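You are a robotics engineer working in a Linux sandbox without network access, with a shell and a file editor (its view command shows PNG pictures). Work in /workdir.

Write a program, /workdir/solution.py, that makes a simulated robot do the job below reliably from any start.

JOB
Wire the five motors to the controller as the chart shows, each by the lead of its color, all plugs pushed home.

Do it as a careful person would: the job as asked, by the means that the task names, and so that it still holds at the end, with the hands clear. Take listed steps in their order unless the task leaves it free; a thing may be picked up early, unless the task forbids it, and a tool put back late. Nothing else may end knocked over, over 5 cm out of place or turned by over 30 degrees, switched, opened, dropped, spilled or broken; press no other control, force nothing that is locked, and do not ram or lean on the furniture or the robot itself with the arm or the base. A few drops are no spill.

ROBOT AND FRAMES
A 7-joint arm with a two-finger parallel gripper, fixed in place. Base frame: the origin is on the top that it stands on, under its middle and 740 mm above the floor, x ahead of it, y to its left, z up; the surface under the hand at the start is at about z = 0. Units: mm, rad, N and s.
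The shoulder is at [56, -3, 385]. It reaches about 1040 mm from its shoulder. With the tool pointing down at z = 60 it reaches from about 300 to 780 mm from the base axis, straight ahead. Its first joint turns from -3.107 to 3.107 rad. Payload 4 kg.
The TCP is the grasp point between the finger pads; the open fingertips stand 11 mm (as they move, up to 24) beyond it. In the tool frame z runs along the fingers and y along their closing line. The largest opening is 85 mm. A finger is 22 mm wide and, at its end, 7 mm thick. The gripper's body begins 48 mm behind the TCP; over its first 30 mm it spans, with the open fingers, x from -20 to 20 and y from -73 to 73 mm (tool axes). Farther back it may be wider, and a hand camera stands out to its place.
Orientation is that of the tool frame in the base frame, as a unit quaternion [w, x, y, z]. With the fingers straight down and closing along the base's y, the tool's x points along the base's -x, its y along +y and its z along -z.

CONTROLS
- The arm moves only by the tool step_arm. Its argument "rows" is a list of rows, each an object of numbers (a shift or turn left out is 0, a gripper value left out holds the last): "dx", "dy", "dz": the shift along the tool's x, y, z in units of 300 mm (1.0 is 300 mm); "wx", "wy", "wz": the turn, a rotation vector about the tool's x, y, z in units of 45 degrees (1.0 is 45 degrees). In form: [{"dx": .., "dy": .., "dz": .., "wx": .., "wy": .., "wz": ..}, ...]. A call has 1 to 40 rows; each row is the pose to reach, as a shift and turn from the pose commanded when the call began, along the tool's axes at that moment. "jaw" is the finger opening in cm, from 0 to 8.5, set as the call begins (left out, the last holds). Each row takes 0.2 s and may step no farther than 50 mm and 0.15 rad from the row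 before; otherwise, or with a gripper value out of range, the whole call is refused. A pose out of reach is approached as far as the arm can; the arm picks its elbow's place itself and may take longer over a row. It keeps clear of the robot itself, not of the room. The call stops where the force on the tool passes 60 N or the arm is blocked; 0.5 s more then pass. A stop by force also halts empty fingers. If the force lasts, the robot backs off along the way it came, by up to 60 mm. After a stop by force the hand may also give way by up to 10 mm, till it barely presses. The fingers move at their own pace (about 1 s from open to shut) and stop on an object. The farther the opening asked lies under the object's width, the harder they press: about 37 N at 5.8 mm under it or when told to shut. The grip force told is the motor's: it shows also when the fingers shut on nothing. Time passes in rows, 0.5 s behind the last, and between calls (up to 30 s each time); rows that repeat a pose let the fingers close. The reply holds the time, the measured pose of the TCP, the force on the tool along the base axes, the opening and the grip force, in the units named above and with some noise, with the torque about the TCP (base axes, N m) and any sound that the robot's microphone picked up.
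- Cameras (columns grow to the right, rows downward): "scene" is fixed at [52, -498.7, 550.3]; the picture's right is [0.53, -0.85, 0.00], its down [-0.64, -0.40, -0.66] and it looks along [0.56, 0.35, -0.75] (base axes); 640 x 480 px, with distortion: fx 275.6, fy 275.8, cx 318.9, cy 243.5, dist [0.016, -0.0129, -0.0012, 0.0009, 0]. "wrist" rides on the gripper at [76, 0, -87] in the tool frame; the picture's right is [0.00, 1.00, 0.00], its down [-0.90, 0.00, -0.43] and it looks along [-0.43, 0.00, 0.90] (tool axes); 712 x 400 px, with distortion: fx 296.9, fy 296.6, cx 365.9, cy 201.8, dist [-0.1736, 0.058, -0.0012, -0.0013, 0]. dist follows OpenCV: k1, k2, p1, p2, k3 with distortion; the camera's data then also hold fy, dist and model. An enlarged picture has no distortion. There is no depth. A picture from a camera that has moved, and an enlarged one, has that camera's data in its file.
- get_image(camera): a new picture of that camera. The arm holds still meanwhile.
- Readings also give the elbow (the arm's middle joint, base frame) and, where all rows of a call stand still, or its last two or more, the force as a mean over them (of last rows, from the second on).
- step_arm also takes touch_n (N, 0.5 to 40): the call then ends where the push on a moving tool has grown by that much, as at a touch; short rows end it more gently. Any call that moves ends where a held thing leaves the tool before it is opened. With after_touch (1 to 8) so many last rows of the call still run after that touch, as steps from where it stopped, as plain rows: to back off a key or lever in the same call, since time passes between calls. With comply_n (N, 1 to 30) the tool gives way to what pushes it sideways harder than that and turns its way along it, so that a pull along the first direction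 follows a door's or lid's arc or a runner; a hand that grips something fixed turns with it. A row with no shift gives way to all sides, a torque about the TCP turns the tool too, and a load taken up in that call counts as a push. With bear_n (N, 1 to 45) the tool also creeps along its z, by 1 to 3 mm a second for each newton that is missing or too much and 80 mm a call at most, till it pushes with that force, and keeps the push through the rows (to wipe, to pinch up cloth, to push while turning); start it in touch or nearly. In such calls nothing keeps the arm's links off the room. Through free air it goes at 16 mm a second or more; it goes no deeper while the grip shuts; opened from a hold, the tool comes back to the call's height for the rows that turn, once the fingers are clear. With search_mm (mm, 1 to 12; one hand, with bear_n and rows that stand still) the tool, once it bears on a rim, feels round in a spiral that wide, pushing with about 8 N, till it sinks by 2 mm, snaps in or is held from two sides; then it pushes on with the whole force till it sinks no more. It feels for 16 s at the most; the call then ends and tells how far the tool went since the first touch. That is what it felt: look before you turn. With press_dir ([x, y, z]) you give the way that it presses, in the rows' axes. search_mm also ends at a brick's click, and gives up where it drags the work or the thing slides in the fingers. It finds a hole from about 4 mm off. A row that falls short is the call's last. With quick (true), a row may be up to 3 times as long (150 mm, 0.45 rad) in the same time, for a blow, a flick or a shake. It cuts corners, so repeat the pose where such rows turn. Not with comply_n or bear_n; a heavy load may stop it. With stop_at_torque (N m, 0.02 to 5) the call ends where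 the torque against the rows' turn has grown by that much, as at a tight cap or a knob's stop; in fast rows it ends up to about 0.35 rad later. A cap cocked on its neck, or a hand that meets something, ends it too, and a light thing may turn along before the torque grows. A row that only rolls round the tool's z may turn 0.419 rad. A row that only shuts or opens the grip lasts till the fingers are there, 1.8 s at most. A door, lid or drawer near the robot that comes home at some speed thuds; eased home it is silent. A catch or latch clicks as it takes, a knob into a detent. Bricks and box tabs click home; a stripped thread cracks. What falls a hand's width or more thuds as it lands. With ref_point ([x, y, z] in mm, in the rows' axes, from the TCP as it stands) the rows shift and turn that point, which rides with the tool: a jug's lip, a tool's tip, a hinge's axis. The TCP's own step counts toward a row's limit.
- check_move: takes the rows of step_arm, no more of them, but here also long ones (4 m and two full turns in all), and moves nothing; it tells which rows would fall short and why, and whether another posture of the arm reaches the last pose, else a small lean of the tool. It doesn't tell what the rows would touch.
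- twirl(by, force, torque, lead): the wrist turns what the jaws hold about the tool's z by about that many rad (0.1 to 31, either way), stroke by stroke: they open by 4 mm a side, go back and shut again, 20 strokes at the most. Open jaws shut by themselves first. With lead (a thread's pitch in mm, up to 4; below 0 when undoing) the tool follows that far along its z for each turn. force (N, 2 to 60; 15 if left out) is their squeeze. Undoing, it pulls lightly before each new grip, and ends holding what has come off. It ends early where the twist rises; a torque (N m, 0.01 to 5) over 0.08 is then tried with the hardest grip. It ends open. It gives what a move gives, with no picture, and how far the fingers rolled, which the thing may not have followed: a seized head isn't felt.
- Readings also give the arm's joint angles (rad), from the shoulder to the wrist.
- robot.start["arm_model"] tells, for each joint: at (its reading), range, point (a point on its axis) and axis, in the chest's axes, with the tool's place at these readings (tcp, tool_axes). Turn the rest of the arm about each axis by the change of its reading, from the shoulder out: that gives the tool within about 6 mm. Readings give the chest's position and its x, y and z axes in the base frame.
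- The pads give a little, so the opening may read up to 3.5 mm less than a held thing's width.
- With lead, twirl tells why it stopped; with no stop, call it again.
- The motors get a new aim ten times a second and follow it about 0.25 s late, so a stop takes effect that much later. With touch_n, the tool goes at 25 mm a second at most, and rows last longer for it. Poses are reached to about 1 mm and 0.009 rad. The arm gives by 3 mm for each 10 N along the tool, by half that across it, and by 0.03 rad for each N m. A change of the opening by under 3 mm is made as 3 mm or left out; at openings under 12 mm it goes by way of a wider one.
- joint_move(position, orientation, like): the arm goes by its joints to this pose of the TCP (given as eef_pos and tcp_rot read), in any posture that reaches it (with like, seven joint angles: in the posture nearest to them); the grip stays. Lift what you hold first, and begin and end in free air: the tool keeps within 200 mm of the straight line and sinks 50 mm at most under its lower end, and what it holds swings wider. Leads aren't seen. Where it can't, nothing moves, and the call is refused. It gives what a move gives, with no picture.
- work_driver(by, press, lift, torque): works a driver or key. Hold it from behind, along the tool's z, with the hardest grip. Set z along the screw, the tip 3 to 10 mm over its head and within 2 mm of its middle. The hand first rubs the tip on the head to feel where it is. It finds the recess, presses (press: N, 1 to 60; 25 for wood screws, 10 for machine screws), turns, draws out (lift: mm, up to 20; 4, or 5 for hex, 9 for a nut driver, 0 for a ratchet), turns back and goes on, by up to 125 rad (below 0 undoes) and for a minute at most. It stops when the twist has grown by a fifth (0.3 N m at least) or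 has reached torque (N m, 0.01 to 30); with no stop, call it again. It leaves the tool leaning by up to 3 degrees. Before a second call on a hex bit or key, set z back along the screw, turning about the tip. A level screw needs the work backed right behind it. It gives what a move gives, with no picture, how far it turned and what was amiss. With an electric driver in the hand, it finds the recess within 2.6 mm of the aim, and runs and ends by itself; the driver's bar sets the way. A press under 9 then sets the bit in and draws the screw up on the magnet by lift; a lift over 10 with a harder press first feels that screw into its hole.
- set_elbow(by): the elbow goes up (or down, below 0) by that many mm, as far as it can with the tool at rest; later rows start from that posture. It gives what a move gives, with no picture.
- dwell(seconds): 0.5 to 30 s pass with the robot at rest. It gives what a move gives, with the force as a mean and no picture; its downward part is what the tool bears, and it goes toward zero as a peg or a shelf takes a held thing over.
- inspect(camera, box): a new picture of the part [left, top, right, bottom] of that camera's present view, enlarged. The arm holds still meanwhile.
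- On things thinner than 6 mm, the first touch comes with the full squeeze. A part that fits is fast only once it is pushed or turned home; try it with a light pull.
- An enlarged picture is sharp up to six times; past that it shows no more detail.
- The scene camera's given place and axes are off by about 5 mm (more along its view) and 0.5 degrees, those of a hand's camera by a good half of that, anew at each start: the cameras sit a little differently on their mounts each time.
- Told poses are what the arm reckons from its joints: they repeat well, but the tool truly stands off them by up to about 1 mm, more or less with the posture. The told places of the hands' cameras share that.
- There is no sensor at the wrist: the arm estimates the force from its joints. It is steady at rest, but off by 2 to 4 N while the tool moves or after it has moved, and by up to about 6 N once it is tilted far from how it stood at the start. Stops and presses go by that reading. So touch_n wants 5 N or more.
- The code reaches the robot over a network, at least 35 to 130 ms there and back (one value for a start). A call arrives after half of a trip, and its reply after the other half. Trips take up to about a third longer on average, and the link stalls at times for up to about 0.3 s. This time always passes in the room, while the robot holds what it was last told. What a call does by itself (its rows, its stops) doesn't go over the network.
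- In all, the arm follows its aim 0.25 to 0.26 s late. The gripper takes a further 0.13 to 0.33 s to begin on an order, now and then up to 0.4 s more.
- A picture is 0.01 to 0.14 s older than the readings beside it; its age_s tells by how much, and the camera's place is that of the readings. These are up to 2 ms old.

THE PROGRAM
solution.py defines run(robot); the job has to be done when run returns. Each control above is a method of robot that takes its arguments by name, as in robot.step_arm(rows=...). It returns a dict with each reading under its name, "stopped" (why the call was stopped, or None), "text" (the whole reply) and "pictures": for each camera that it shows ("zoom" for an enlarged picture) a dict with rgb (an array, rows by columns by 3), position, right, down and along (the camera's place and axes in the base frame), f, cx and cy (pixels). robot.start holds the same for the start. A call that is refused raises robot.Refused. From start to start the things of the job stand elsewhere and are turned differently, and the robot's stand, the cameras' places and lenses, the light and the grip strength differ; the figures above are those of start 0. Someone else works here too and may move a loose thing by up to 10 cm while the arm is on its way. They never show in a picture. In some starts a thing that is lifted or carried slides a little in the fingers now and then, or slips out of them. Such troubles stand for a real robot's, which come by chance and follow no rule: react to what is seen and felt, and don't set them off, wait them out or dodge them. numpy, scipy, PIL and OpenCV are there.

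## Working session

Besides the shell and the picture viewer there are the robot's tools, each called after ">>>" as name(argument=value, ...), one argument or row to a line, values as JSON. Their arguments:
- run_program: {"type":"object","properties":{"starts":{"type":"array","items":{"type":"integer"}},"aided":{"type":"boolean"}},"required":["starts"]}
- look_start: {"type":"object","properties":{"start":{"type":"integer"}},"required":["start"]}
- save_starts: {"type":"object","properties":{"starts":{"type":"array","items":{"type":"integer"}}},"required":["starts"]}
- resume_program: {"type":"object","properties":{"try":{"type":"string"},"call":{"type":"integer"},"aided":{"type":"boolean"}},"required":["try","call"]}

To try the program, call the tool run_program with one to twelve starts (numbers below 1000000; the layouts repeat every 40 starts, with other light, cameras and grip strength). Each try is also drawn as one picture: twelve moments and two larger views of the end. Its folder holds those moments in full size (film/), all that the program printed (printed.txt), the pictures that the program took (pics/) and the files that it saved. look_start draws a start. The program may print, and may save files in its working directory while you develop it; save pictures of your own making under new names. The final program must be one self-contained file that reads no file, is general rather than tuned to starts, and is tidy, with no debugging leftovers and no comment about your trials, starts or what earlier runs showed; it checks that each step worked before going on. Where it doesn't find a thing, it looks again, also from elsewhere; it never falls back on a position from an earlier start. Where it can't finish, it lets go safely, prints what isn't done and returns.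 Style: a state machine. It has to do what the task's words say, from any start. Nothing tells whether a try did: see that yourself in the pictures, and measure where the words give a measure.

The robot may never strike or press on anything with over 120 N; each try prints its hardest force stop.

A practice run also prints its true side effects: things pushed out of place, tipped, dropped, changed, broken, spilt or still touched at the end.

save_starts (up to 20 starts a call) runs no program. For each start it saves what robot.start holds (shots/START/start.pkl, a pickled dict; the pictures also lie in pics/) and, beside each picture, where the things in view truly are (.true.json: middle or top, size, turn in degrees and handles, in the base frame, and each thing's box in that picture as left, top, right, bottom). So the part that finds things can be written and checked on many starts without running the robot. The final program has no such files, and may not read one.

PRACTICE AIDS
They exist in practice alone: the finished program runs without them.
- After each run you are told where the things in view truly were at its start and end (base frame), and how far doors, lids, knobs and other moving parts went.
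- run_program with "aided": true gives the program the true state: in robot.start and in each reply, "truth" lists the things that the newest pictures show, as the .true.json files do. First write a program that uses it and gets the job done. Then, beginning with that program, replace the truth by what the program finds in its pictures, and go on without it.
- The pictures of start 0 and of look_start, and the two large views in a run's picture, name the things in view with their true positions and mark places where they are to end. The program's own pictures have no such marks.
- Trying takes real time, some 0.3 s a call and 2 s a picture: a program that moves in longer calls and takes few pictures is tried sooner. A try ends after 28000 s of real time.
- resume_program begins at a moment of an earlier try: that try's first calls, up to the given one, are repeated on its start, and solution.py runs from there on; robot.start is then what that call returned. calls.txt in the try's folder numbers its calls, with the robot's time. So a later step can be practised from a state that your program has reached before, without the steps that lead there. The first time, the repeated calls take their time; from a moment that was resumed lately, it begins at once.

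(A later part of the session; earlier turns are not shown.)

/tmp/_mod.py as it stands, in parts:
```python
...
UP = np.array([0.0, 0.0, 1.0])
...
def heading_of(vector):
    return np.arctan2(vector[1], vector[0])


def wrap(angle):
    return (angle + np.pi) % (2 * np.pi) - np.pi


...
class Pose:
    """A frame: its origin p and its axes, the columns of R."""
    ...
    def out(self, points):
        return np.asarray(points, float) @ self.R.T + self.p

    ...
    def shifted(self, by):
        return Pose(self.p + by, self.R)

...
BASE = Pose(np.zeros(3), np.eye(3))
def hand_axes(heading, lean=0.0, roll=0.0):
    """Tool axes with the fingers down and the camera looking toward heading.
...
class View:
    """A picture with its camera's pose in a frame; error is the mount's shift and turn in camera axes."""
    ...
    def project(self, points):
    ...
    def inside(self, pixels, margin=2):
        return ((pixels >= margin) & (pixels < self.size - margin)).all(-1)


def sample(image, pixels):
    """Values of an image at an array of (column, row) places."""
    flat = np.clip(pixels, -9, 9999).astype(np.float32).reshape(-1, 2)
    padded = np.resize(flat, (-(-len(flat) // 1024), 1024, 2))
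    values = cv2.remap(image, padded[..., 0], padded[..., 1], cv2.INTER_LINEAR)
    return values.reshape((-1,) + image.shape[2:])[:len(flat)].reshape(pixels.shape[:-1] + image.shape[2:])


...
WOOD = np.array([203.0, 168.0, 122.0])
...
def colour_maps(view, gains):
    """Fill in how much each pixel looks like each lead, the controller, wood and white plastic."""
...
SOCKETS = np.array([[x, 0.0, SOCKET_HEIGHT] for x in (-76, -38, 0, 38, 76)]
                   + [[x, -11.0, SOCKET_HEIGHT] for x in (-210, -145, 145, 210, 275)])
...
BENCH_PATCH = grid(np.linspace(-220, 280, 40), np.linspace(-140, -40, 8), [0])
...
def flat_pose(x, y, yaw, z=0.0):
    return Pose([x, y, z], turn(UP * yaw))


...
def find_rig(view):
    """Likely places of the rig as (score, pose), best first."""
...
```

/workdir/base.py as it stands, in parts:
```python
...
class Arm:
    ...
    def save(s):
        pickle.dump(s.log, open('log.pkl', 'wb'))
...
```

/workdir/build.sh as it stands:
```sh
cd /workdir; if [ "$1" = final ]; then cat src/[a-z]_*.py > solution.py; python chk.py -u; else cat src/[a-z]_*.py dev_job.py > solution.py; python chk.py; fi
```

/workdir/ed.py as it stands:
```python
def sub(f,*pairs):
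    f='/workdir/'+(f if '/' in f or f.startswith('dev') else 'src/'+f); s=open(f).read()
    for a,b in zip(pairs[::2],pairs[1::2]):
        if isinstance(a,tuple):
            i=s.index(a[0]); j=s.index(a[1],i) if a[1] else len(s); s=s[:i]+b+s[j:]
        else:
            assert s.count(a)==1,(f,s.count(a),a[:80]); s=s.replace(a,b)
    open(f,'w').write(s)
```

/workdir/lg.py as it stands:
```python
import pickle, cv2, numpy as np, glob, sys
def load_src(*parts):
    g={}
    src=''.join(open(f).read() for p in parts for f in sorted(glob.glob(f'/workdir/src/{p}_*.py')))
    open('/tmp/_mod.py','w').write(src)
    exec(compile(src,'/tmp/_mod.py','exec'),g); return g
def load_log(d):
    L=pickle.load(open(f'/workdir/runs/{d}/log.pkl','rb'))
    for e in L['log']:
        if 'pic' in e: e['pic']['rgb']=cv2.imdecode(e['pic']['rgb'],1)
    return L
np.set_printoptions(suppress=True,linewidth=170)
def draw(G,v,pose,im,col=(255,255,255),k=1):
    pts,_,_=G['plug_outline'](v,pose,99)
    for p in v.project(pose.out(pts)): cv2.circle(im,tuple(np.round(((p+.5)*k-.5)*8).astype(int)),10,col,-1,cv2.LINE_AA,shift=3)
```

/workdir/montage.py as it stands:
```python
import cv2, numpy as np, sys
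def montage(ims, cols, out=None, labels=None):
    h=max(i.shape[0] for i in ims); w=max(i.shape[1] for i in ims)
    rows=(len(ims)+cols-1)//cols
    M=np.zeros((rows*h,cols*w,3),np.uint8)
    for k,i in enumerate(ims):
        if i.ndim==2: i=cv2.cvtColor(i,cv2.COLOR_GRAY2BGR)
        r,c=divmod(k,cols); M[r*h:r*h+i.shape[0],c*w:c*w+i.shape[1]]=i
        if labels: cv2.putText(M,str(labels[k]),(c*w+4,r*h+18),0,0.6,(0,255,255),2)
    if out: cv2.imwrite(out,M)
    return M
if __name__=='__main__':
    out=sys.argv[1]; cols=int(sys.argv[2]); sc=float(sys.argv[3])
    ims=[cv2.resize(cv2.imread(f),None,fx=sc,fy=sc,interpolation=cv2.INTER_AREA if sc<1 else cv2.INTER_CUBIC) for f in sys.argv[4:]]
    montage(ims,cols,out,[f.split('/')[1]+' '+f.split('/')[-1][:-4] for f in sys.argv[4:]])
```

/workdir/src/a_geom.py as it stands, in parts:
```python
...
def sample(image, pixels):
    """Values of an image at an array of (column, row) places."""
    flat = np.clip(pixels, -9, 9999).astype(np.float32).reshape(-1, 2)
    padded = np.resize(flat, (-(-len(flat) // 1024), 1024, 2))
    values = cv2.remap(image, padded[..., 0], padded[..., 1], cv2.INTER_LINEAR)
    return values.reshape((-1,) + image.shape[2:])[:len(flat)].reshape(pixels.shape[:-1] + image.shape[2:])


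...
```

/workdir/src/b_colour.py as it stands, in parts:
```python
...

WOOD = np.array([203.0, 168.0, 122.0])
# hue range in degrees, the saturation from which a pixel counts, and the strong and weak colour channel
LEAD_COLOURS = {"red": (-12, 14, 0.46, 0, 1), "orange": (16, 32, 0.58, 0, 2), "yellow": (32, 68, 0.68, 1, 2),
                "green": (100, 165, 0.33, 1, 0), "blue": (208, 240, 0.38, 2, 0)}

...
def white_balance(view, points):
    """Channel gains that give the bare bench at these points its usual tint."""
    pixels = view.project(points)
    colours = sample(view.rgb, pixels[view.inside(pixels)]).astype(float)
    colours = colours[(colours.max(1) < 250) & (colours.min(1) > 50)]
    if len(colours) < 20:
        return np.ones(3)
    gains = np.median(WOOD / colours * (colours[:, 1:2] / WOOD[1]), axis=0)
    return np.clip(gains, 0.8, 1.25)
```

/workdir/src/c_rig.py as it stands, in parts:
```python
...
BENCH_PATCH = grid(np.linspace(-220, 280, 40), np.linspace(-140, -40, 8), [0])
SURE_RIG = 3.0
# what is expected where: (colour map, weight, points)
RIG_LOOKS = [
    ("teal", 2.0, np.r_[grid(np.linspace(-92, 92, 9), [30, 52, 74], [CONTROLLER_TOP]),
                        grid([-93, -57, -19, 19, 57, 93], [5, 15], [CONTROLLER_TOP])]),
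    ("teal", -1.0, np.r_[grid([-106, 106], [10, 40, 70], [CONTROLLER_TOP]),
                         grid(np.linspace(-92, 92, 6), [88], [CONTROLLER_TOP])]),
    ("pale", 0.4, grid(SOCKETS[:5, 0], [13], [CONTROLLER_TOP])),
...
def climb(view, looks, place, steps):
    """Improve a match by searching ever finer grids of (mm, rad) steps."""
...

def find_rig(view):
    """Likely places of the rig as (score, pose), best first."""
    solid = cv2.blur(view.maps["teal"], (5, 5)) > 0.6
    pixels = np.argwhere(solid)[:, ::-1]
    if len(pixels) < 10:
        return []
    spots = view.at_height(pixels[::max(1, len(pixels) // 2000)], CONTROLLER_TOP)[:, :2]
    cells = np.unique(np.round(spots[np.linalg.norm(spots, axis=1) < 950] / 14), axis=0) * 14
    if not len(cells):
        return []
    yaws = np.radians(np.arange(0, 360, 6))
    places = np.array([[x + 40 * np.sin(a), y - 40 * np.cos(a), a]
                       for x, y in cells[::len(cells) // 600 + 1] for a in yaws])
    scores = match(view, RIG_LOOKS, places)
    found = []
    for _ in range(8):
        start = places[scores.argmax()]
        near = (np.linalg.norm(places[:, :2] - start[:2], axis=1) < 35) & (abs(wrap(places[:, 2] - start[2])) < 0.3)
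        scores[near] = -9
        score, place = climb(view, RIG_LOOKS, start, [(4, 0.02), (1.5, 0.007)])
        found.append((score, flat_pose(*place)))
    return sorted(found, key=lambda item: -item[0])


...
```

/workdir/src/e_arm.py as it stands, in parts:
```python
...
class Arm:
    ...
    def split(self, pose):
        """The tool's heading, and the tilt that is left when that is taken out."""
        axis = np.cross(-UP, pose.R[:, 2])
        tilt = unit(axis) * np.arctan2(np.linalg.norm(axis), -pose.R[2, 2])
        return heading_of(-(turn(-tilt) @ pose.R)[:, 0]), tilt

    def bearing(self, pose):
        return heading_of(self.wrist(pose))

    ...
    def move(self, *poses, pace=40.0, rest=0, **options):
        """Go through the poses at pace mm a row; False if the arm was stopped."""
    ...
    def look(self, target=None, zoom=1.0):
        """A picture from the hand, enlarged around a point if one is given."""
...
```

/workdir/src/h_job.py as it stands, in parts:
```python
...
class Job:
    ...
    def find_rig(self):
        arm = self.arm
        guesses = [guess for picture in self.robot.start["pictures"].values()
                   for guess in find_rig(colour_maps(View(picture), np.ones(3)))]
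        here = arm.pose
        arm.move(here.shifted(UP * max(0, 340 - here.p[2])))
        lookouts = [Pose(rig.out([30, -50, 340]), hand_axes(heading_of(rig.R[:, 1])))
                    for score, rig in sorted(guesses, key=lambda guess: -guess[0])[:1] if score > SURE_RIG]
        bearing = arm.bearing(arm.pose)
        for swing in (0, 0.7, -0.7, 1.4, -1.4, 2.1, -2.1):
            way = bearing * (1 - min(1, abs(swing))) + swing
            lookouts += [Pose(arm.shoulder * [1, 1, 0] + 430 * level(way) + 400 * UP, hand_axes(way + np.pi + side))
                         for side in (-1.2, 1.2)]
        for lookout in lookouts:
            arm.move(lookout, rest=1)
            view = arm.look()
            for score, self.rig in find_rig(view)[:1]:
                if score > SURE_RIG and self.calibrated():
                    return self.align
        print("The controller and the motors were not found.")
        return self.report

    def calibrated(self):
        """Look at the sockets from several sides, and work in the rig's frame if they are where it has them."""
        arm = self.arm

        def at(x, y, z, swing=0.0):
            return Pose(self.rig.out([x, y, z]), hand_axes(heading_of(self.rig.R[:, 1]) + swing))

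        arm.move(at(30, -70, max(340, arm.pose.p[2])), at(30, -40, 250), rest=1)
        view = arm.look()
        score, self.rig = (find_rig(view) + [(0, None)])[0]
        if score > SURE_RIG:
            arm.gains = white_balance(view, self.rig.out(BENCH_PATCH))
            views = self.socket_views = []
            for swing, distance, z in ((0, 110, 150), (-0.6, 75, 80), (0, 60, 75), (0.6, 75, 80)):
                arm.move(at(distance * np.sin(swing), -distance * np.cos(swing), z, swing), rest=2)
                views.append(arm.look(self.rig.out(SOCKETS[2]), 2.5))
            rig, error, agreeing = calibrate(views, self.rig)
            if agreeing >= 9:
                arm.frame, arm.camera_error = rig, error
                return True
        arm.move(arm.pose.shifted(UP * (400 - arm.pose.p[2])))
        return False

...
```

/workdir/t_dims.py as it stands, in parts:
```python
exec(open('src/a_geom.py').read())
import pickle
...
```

```bash
cd /workdir && cat > t_cast.py <<'EOF'
import os,pickle
from lg import *
from multiprocessing import Pool
G=load_src('a','b','c'); globals().update({k:v for k,v in G.items() if k[0]!='_'})
R=pickle.load(open('rigs.pkl','rb'))
def one(s):
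    d=pickle.load(open(f'shots/{s}/start.pkl','rb')); rig=flat_pose(*R[s%40]); out=[s]
    v=View(d['pictures']['wrist']); px=v.project(rig.out(BENCH_PATCH)); c=sample(v.rgb,px[v.inside(px)]).astype(float); c=c[c.min(1)>50]
    med=np.median(c,0); g=np.median(WOOD/c*(c[:,1:2]/WOOD[1]),0)
    F=find_rig(colour_maps(v,np.ones(3))); sc,p=F[0] if F else (0,BASE)
    return [s,*med,(c.max(1)>=250).mean(),g[0],g[2],sc,np.linalg.norm(p.p[:2]-rig.p[:2])]
if __name__=='__main__':
    S=sorted(int(s) for s in os.listdir('shots')); A=np.array(Pool(os.cpu_count()).map(one,S)); np.save('/tmp/cast.npy',A)
    print(len(A),'cols: start R G B clipped gR gB score dist'); print(np.percentile(A[:,1:],[0,2,10,50,90,98,100],axis=0).round(2))
    for k,name in((5,'gR'),(6,'gB'),(2,'G'),(7,'score')):
        o=np.argsort(A[:,k]); print(name,'low',[(int(a[0]),round(a[k],2)) for a in A[o[:5]].tolist()],'high',[(int(a[0]),round(a[k],2)) for a in A[o[-5:]].tolist()])
    print(A[A[:,0]==127].round(2))
EOF
python t_cast.py; nproc
```

```text
2multiprocessing.pool.RemoteTraceback: 
"""
Traceback (most recent call last):
  File "/workdir/t_cast.py", line 8, in one
    v=View(d['pictures']['wrist']); px=v.project(rig.out(BENCH_PATCH)); c=sample(v.rgb,px[v.inside(px)]).astype(float); c=c[c.min(1)>50]
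                                                                          ~~~~~~^^^^^^^^^^^^^^^^^^^^^^^^
  File "/tmp/_mod.py", line 148, in sample
    values = cv2.remap(image, padded[..., 0], padded[..., 1], cv2.INTER_LINEAR)
cv2.error: OpenCV(4.12.0) /io/opencv/modules/imgproc/src/imgwarp.cpp:1703: error: (-215:Assertion failed) !_map1.empty() in function 'remap'

"""

The above exception was the direct cause of the following exception:

Traceback (most recent call last):
  File "/workdir/t_cast.py", line 13, in <module>
    S=sorted(int(s) for s in os.listdir('shots')); A=np.array(Pool(os.cpu_count()).map(one,S)); np.save('/tmp/cast.npy',A)
                                                              ~~~~~~~~~~~~~~~~~~~~~~~~^^^^^^^
cv2.error: OpenCV(4.12.0) /io/opencv/modules/imgproc/src/imgwarp.cpp:1703: error: (-215:Assertion failed) !_map1.empty() in function 'remap'
```

```bash
cd /workdir && python - <<'EOF'
from ed import sub
sub('a_geom.py','(-(-len(flat) // 1024), 1024, 2)','(len(flat) // 1024 + 1, 1024, 2)')
EOF
sed -i 's/np.percentile(A/np.nanpercentile(A/; s/o=np.argsort(A\[:,k\]);/o=np.argsort(A[:,k]); o=o[np.isfinite(A[o,k])];/' t_cast.py; python -W ignore t_cast.py
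```

```text
160 cols: start R G B clipped gR gB score dist
[[162.   129.5   88.5    0.     0.9    0.77   0.     0.16]
 [177.14 146.14  98.14   0.     0.95   0.88   0.25   1.54]
 [189.85 157.   110.     0.     0.97   0.92   2.03   4.15]
 [215.   180.   132.     0.     1.02   0.99   3.26  11.07]
 [250.3  207.3  157.3    0.51   1.08   1.06   3.83  79.61]
 [254.   225.86 167.86   0.74   1.13   1.08   4.02 498.51]
 [255.   239.   192.     0.89   1.24   1.14   4.13 651.74]]
gR low [(34, 0.9), (1074, 0.93), (1047, 0.94), (1096, 0.95), (1090, 0.95)] high [(12, 1.13), (1002, 1.13), (1062, 1.14), (1082, 1.17), (127, 1.24)]
gB low [(1082, 0.77), (1002, 0.82), (1009, 0.88), (12, 0.88), (1062, 0.89)] high [(1005, 1.08), (1025, 1.08), (1090, 1.11), (30, 1.12), (1027, 1.14)]
G low [(1030, 129.5), (1034, 141.0), (1031, 142.0), (1080, 146.0), (33, 147.0)] high [(1014, 225.0), (24, 226.0), (15, 229.0), (1055, 235.0), (1062, 239.0)]
score low [(1011, 0.0), (1042, 0.0), (1076, 0.0), (1088, 0.0), (1112, 1.41)] high [(1023, 4.0), (1028, 4.02), (1069, 4.05), (1052, 4.11), (32, 4.13)]
[[127.   182.   185.   150.     0.     1.24   0.9    2.58   8.38]]
```

```bash
cd /workdir && python - <<'EOF'
from ed import sub
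sub('b_colour.py',
'''WOOD = np.array([203.0, 168.0, 122.0])
''','''WOOD = np.array([203.0, 168.0, 122.0])
# channel gains to try on a camera whose colour cast isn't known yet
TRIAL_GAINS = np.array([[1, 1, 1], [1.22, 1, 1], [1.15, 1, 0.8], [0.87, 1, 1.12]])
''','return np.clip(gains, 0.8, 1.25)','return np.clip(gains, 0.68, 1.45)')
sub('c_rig.py',
'''def find_rig(view):
    """Likely places of the rig as (score, pose), best first."""
''','''def rig_guesses(view):
    """Likely places of the rig as (score, (x, y, yaw))."""
''',
'''        score, place = climb(view, RIG_LOOKS, start, [(4, 0.02), (1.5, 0.007)])
        found.append((score, flat_pose(*place)))
    return sorted(found, key=lambda item: -item[0])
''','''        found.append(climb(view, RIG_LOOKS, start, RIG_STEPS))
    return found


def find_rig(view):
    """The likeliest place of the rig as (score, pose), judged with the camera's colour cast taken out."""
    guesses = [guess for gains in TRIAL_GAINS for guess in rig_guesses(colour_maps(view, gains))]
    if not guesses:
        return 0.0, None
    _, place = max(guesses, key=lambda guess: guess[0])
    colour_maps(view, white_balance(view, flat_pose(*place).out(BENCH_PATCH)))
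    score, place = climb(view, RIG_LOOKS, place, RIG_STEPS)
    return score, flat_pose(*place)
''',
'SURE_RIG = 3.0\n','SURE_RIG = 3.0\nRIG_STEPS = [(4, 0.02), (1.5, 0.007)]\n')
sub('b_colour.py','TRIAL_GAINS =','LIKELY_GAINS ='); sub('c_rig.py','in TRIAL_GAINS','in LIKELY_GAINS')
sub('h_job.py',
('        guesses = [guess for picture in self.robot.start','        bearing = arm.bearing(arm.pose)'),
'''        score, rig = max((find_rig(View(picture)) for picture in self.robot.start["pictures"].values()),
                         key=lambda guess: guess[0])
        here = arm.pose
        arm.move(here.shifted(UP * max(0, 340 - here.p[2])))
        lookouts = [Pose(rig.out([30, -50, 340]), hand_axes(heading_of(rig.R[:, 1])))] if score > SURE_RIG else []
''',
'''            view = arm.look()
            for score, self.rig in find_rig(view)[:1]:
                if score > SURE_RIG and self.calibrated():
                    return self.align
''','''            score, self.rig = find_rig(arm.look())
            if score > SURE_RIG and self.calibrated():
                return self.align
''',
'score, self.rig = (find_rig(view) + [(0, None)])[0]','score, self.rig = find_rig(view)')
EOF
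cat > t_cast2.py <<'EOF'
import os,pickle,time,json
from lg import *
from multiprocessing import Pool
cv2.setNumThreads(1)
G=load_src('a','b','c'); globals().update({k:v for k,v in G.items() if k[0]!='_'})
R=pickle.load(open('rigs.pkl','rb'))
def judge(pic,s):
    rig=flat_pose(*R[s%40]); sc,p=find_rig(View(pic))
    return [sc,p is not None and np.linalg.norm(p.p[:2]-rig.p[:2])<60 and abs(wrap(heading_of(p.R[:,0])-R[s%40][2]))<0.25]
def one(s):
    d=pickle.load(open(f'shots/{s}/start.pkl','rb'))
    return [s]+judge(d['pictures']['scene'],s)+judge(d['pictures']['wrist'],s)
if __name__=='__main__':
    t=time.time(); S=sorted(int(s) for s in os.listdir('shots'))[::int(sys.argv[1])]; A=np.array(Pool(2).map(one,S),float); np.save('/tmp/cast2.npy',A)
    print(len(A),'time per picture %.1f'%((time.time()-t)/len(A)))
    for k,n in((1,'scene'),(3,'wrist')):
        ok=A[:,k+1]>0; print(n,'right',ok.sum(),np.percentile(A[ok,k],[0,5,25,50,100]).round(2),'wrong',(~ok).sum(),np.sort(A[~ok,k])[::-1][:12].round(2))
    best=np.where(A[:,1]>A[:,3],1,3); sc=A[range(len(A)),best]; ok=A[range(len(A)),best+1]>0
    print('sure&right',(ok&(sc>3)).sum(),'sure&wrong',A[~ok&(sc>3)].round(2),'unsure',A[sc<=3].round(2))
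EOF
timeout 560 python -W ignore t_cast2.py 1
```

```text
160 time per picture 1.1
scene right 154 [2.96 3.18 3.56 3.8  4.22] wrong 6 [3.43 3.28 3.21 2.69 2.49 1.53]
wrist right 139 [1.64 1.98 2.83 3.39 4.12] wrong 21 [2.51 2.11 2.07 2.04 1.99 1.96 1.82 1.81 1.71 1.7  1.3  1.27]
sure&right 156 sure&wrong [[1002.      3.21    0.      0.82    0.  ]
 [1042.      3.28    0.      0.51    0.  ]
 [1082.      3.43    0.      2.11    0.  ]] unsure [[2.   2.69 0.   2.51 0.  ]]
```

```bash
cd /workdir && cat > t_cast3.py <<'EOF'
from t_cast2 import *
from montage import montage
print('rig',R[2]); ims=[]
for s in (1002,1082):
    d=pickle.load(open(f'shots/{s}/start.pkl','rb'))
    for c in ('scene','wrist'):
        v=View(d['pictures'][c]); sc,p=find_rig(v); print(s,c,round(sc,2),p.p.round(),round(heading_of(p.R[:,0]),2))
        im=cv2.resize(v.rgb[...,::-1],(534,int(534*v.size[1]/v.size[0])))
        for q in v.project(p.out(SOCKETS)): cv2.circle(im,tuple((q*534/v.size[0]).astype(int)),2,(255,0,255),-1)
        ims.append(im)
montage(ims,2,'v/w.png')
EOF
python -W ignore t_cast3.py
```

```text
rig [119.82770077 638.70110667   4.94404825]
1002 scene 3.21 [392. 347.   0.] 0.8
1002 wrist 0.82 [327. 387.   0.] -2.35
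1082 scene 3.43 [392. 335.   0.] 0.81
1082 wrist 2.11 [393. 339.   0.] 0.79
```

View /workdir/v/w.png

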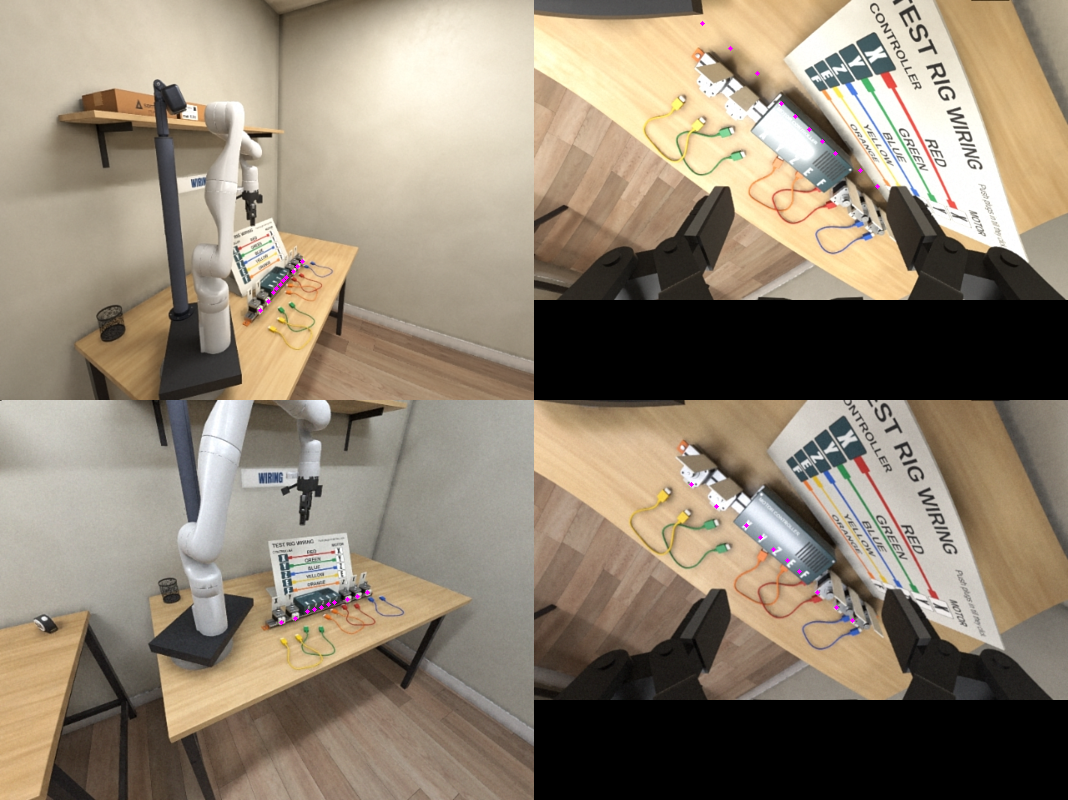

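```bash
cd /workdir && cat > t_cast4.py <<'EOF'
from t_cast2 import *
import glob
def pic(f):
    j=json.load(open(f[:-4]+'.json')); j['rgb']=cv2.imread(f)[...,::-1].copy(); return j
def cast(p,g):
    q=dict(p); q['rgb']=np.clip(p['rgb']/np.array(g),0,255).astype(np.uint8); return q
CASTS=[(1,1,1),(1.25,1,0.9),(0.86,1,1.15),(1.15,1,1.15),(0.9,1,0.85)]
def two(d):
    fs=sorted(glob.glob(d+'/pics/*_wrist.png'))[1:3]; out=[]
    P=[pic(f) for f in fs]; sc,ref=find_rig(View(P[1])); out=[find_rig(View(P[0]))[0],sc]
    for g in CASTS[1:]:
        s,p=find_rig(View(cast(P[1],g))); out.append(s if p is not None and np.linalg.norm(p.p-ref.p)<12 else -s)
    return out
if __name__=='__main__':
    D={}
    for d in sorted(glob.glob('runs/02[3-9]_*')+glob.glob('runs/03*')): D[int(d.split('start')[1])]=d
    A=np.array(Pool(2).map(two,D.values())); S=np.array(list(D))
    print(len(A),'cols: first lookout, confirmation, casts'); print(np.percentile(A,[0,3,10,50,100],axis=0).round(2))
    for k in (0,1): o=np.argsort(A[:,k])[:6]; print(S[o],A[o,k].round(2))
EOF
timeout 570 python -W ignore t_cast4.py
```

```text
multiprocessing.pool.RemoteTraceback: 
"""
Traceback (most recent call last):
  File "/workdir/t_cast4.py", line 10, in two
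    P=[pic(f) for f in fs]; sc,ref=find_rig(View(P[1])); out=[find_rig(View(P[0]))[0],sc]
                                                 ~^^^
IndexError: list index out of range
"""

The above exception was the direct cause of the following exception:

Traceback (most recent call last):
  File "/workdir/t_cast4.py", line 17, in <module>
    A=np.array(Pool(2).map(two,D.values())); S=np.array(list(D))
               ~~~~~~~~~~~^^^^^^^^^^^^^^^^
IndexError: list index out of range
```

```bash
cd /workdir && for d in 033_start120 031_start73 028_start22 025_start0; do echo $d $(ls runs/$d/pics 2>/dev/null | grep png | wc -l) $(ls runs/$d/pics 2>/dev/null | grep png | head -8); done; sed -i "s|glob.glob('runs/03\*')): D\[|glob.glob('runs/03*')):\n        if len(glob.glob(d+'/pics/*_wrist.png'))>2: D[|" t_cast4.py; timeout 570 python -W ignore t_cast4.py; df -h . | tail -1
```

```text
033_start120 360 000_scene.png 000_wrist.png 003_wrist.png 006_wrist.png 008_zoom.png 010_zoom.png 013_zoom.png 015_zoom.png
031_start73 113 000_scene.png 000_wrist.png 005_wrist.png 007_wrist.png 010_zoom.png 012_zoom.png 014_zoom.png 017_zoom.png
028_start22 110 000_scene.png 000_wrist.png 003_wrist.png 006_wrist.png 008_zoom.png 010_zoom.png 013_zoom.png 015_zoom.png
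025_start0 0
53 cols: first lookout, confirmation, casts
[[ 2.07  2.03 -0.72 -1.67  2.04  2.03]
 [ 3.83  3.78  3.7   2.65  3.7   3.42]
 [ 3.95  3.9   3.88  3.81  3.88  3.88]
 [ 4.04  3.98  3.98  3.97  3.98  3.98]
 [ 4.16  4.18  4.18  4.16  4.17  4.16]]
[ 44 131  56  22  51  57] [2.07 3.81 3.84 3.9  3.92 3.95]
[ 44 131  51 122 129  57] [2.03 3.69 3.85 3.88 3.89 3.9 ]
/dev/vda        252G   12G   70G  15% /
```

```bash
cd /workdir && cat > t_cast5.py <<'EOF'
from t_cast4 import *
from montage import montage
ims=[];lab=[]
for d,n in (('030_start44',6),('033_start131',3),('033_start127',3)):
    fs=[f'runs/{d}/pics/000_scene.png']*(n>3)+sorted(glob.glob(f'runs/{d}/pics/*_wrist.png'))[:n-(n>3)]
    for f in fs:
        v=View(pic(f)); sc,p=find_rig(v); im=cv2.resize(v.rgb[...,::-1],(400,225))
        if p:
            for q in v.project(p.out(SOCKETS)): cv2.circle(im,tuple((q*[400,225]/v.size).astype(int)),2,(255,0,255),-1)
        ims.append(im); lab.append('%s %s %.2f'%(d[9:],f[-13:-10],sc))
montage(ims,3,'v/w.png',lab)
EOF
python -W ignore t_cast5.py
```

```text
(no output)
```

View /workdir/v/w.png

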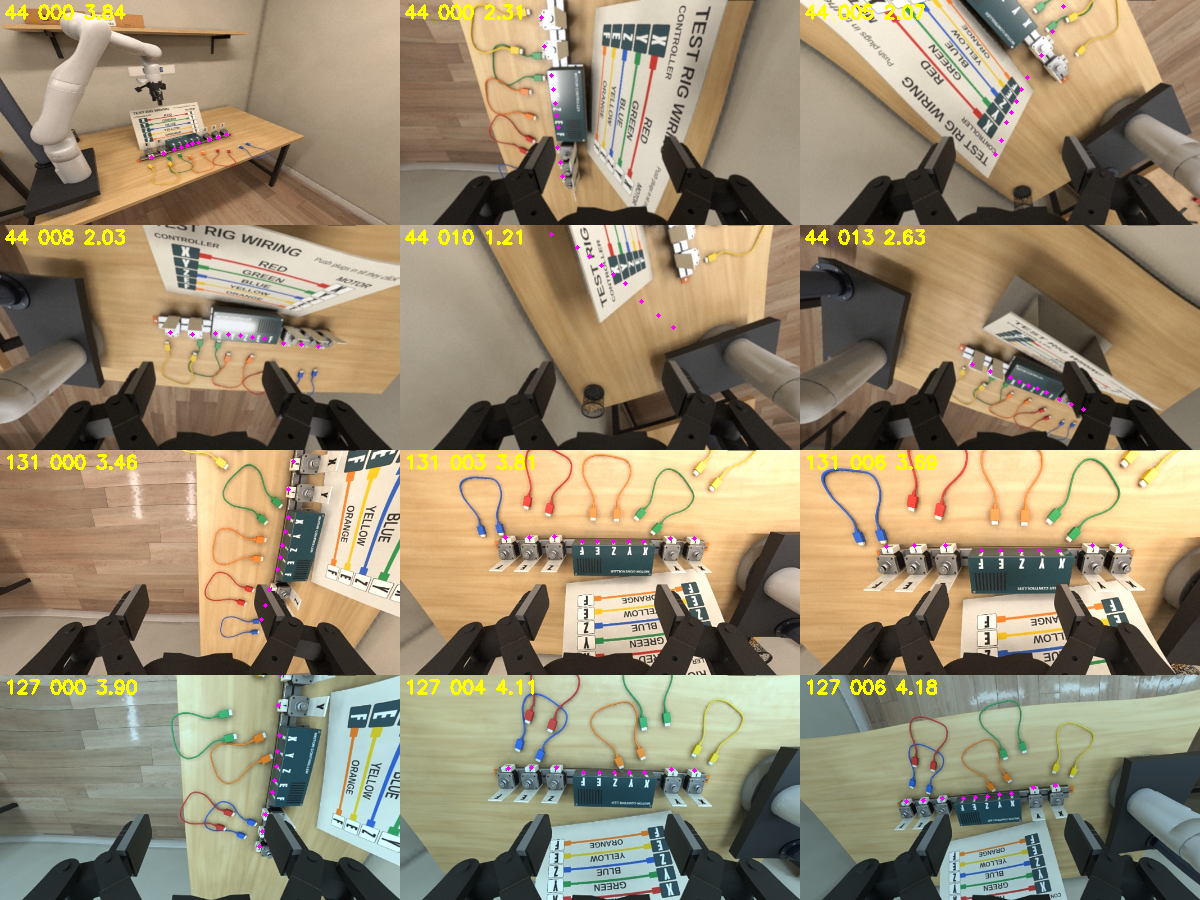

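```bash
cd /workdir && sh build.sh && cp -r src old/src_034 && python - <<'EOF'
import numpy as np
A=np.load('/tmp/cast.npy')
for s in (127,1074,1047,1062,1027,1090,1030,1034,1055,1009):
    print(A[A[:,0]==s][0,:7].round(2).tolist())
EOF
```

```text
ok 2008 lines
[127.0, 182.0, 185.0, 150.0, 0.0, 1.24, 0.9]
[1074.0, 244.0, 185.0, 133.0, 0.35, 0.93, 1.01]
[1047.0, 229.0, 178.0, 121.0, 0.02, 0.94, 1.07]
[1062.0, 255.0, 239.0, 192.0, 0.89, 1.14, 0.89]
[1027.0, 205.0, 163.0, 104.0, 0.0, 0.97, 1.14]
[1090.0, 189.0, 147.0, 97.0, 0.0, 0.95, 1.11]
[1030.0, 162.0, 129.5, 88.5, 0.0, 0.97, 1.06]
[1034.0, 177.0, 141.0, 99.0, 0.0, 0.96, 1.03]
[1055.0, 254.0, 235.0, 180.0, 0.83, 1.12, 0.94]
[1009.0, 190.0, 175.0, 143.0, 0.0, 1.13, 0.88]
```

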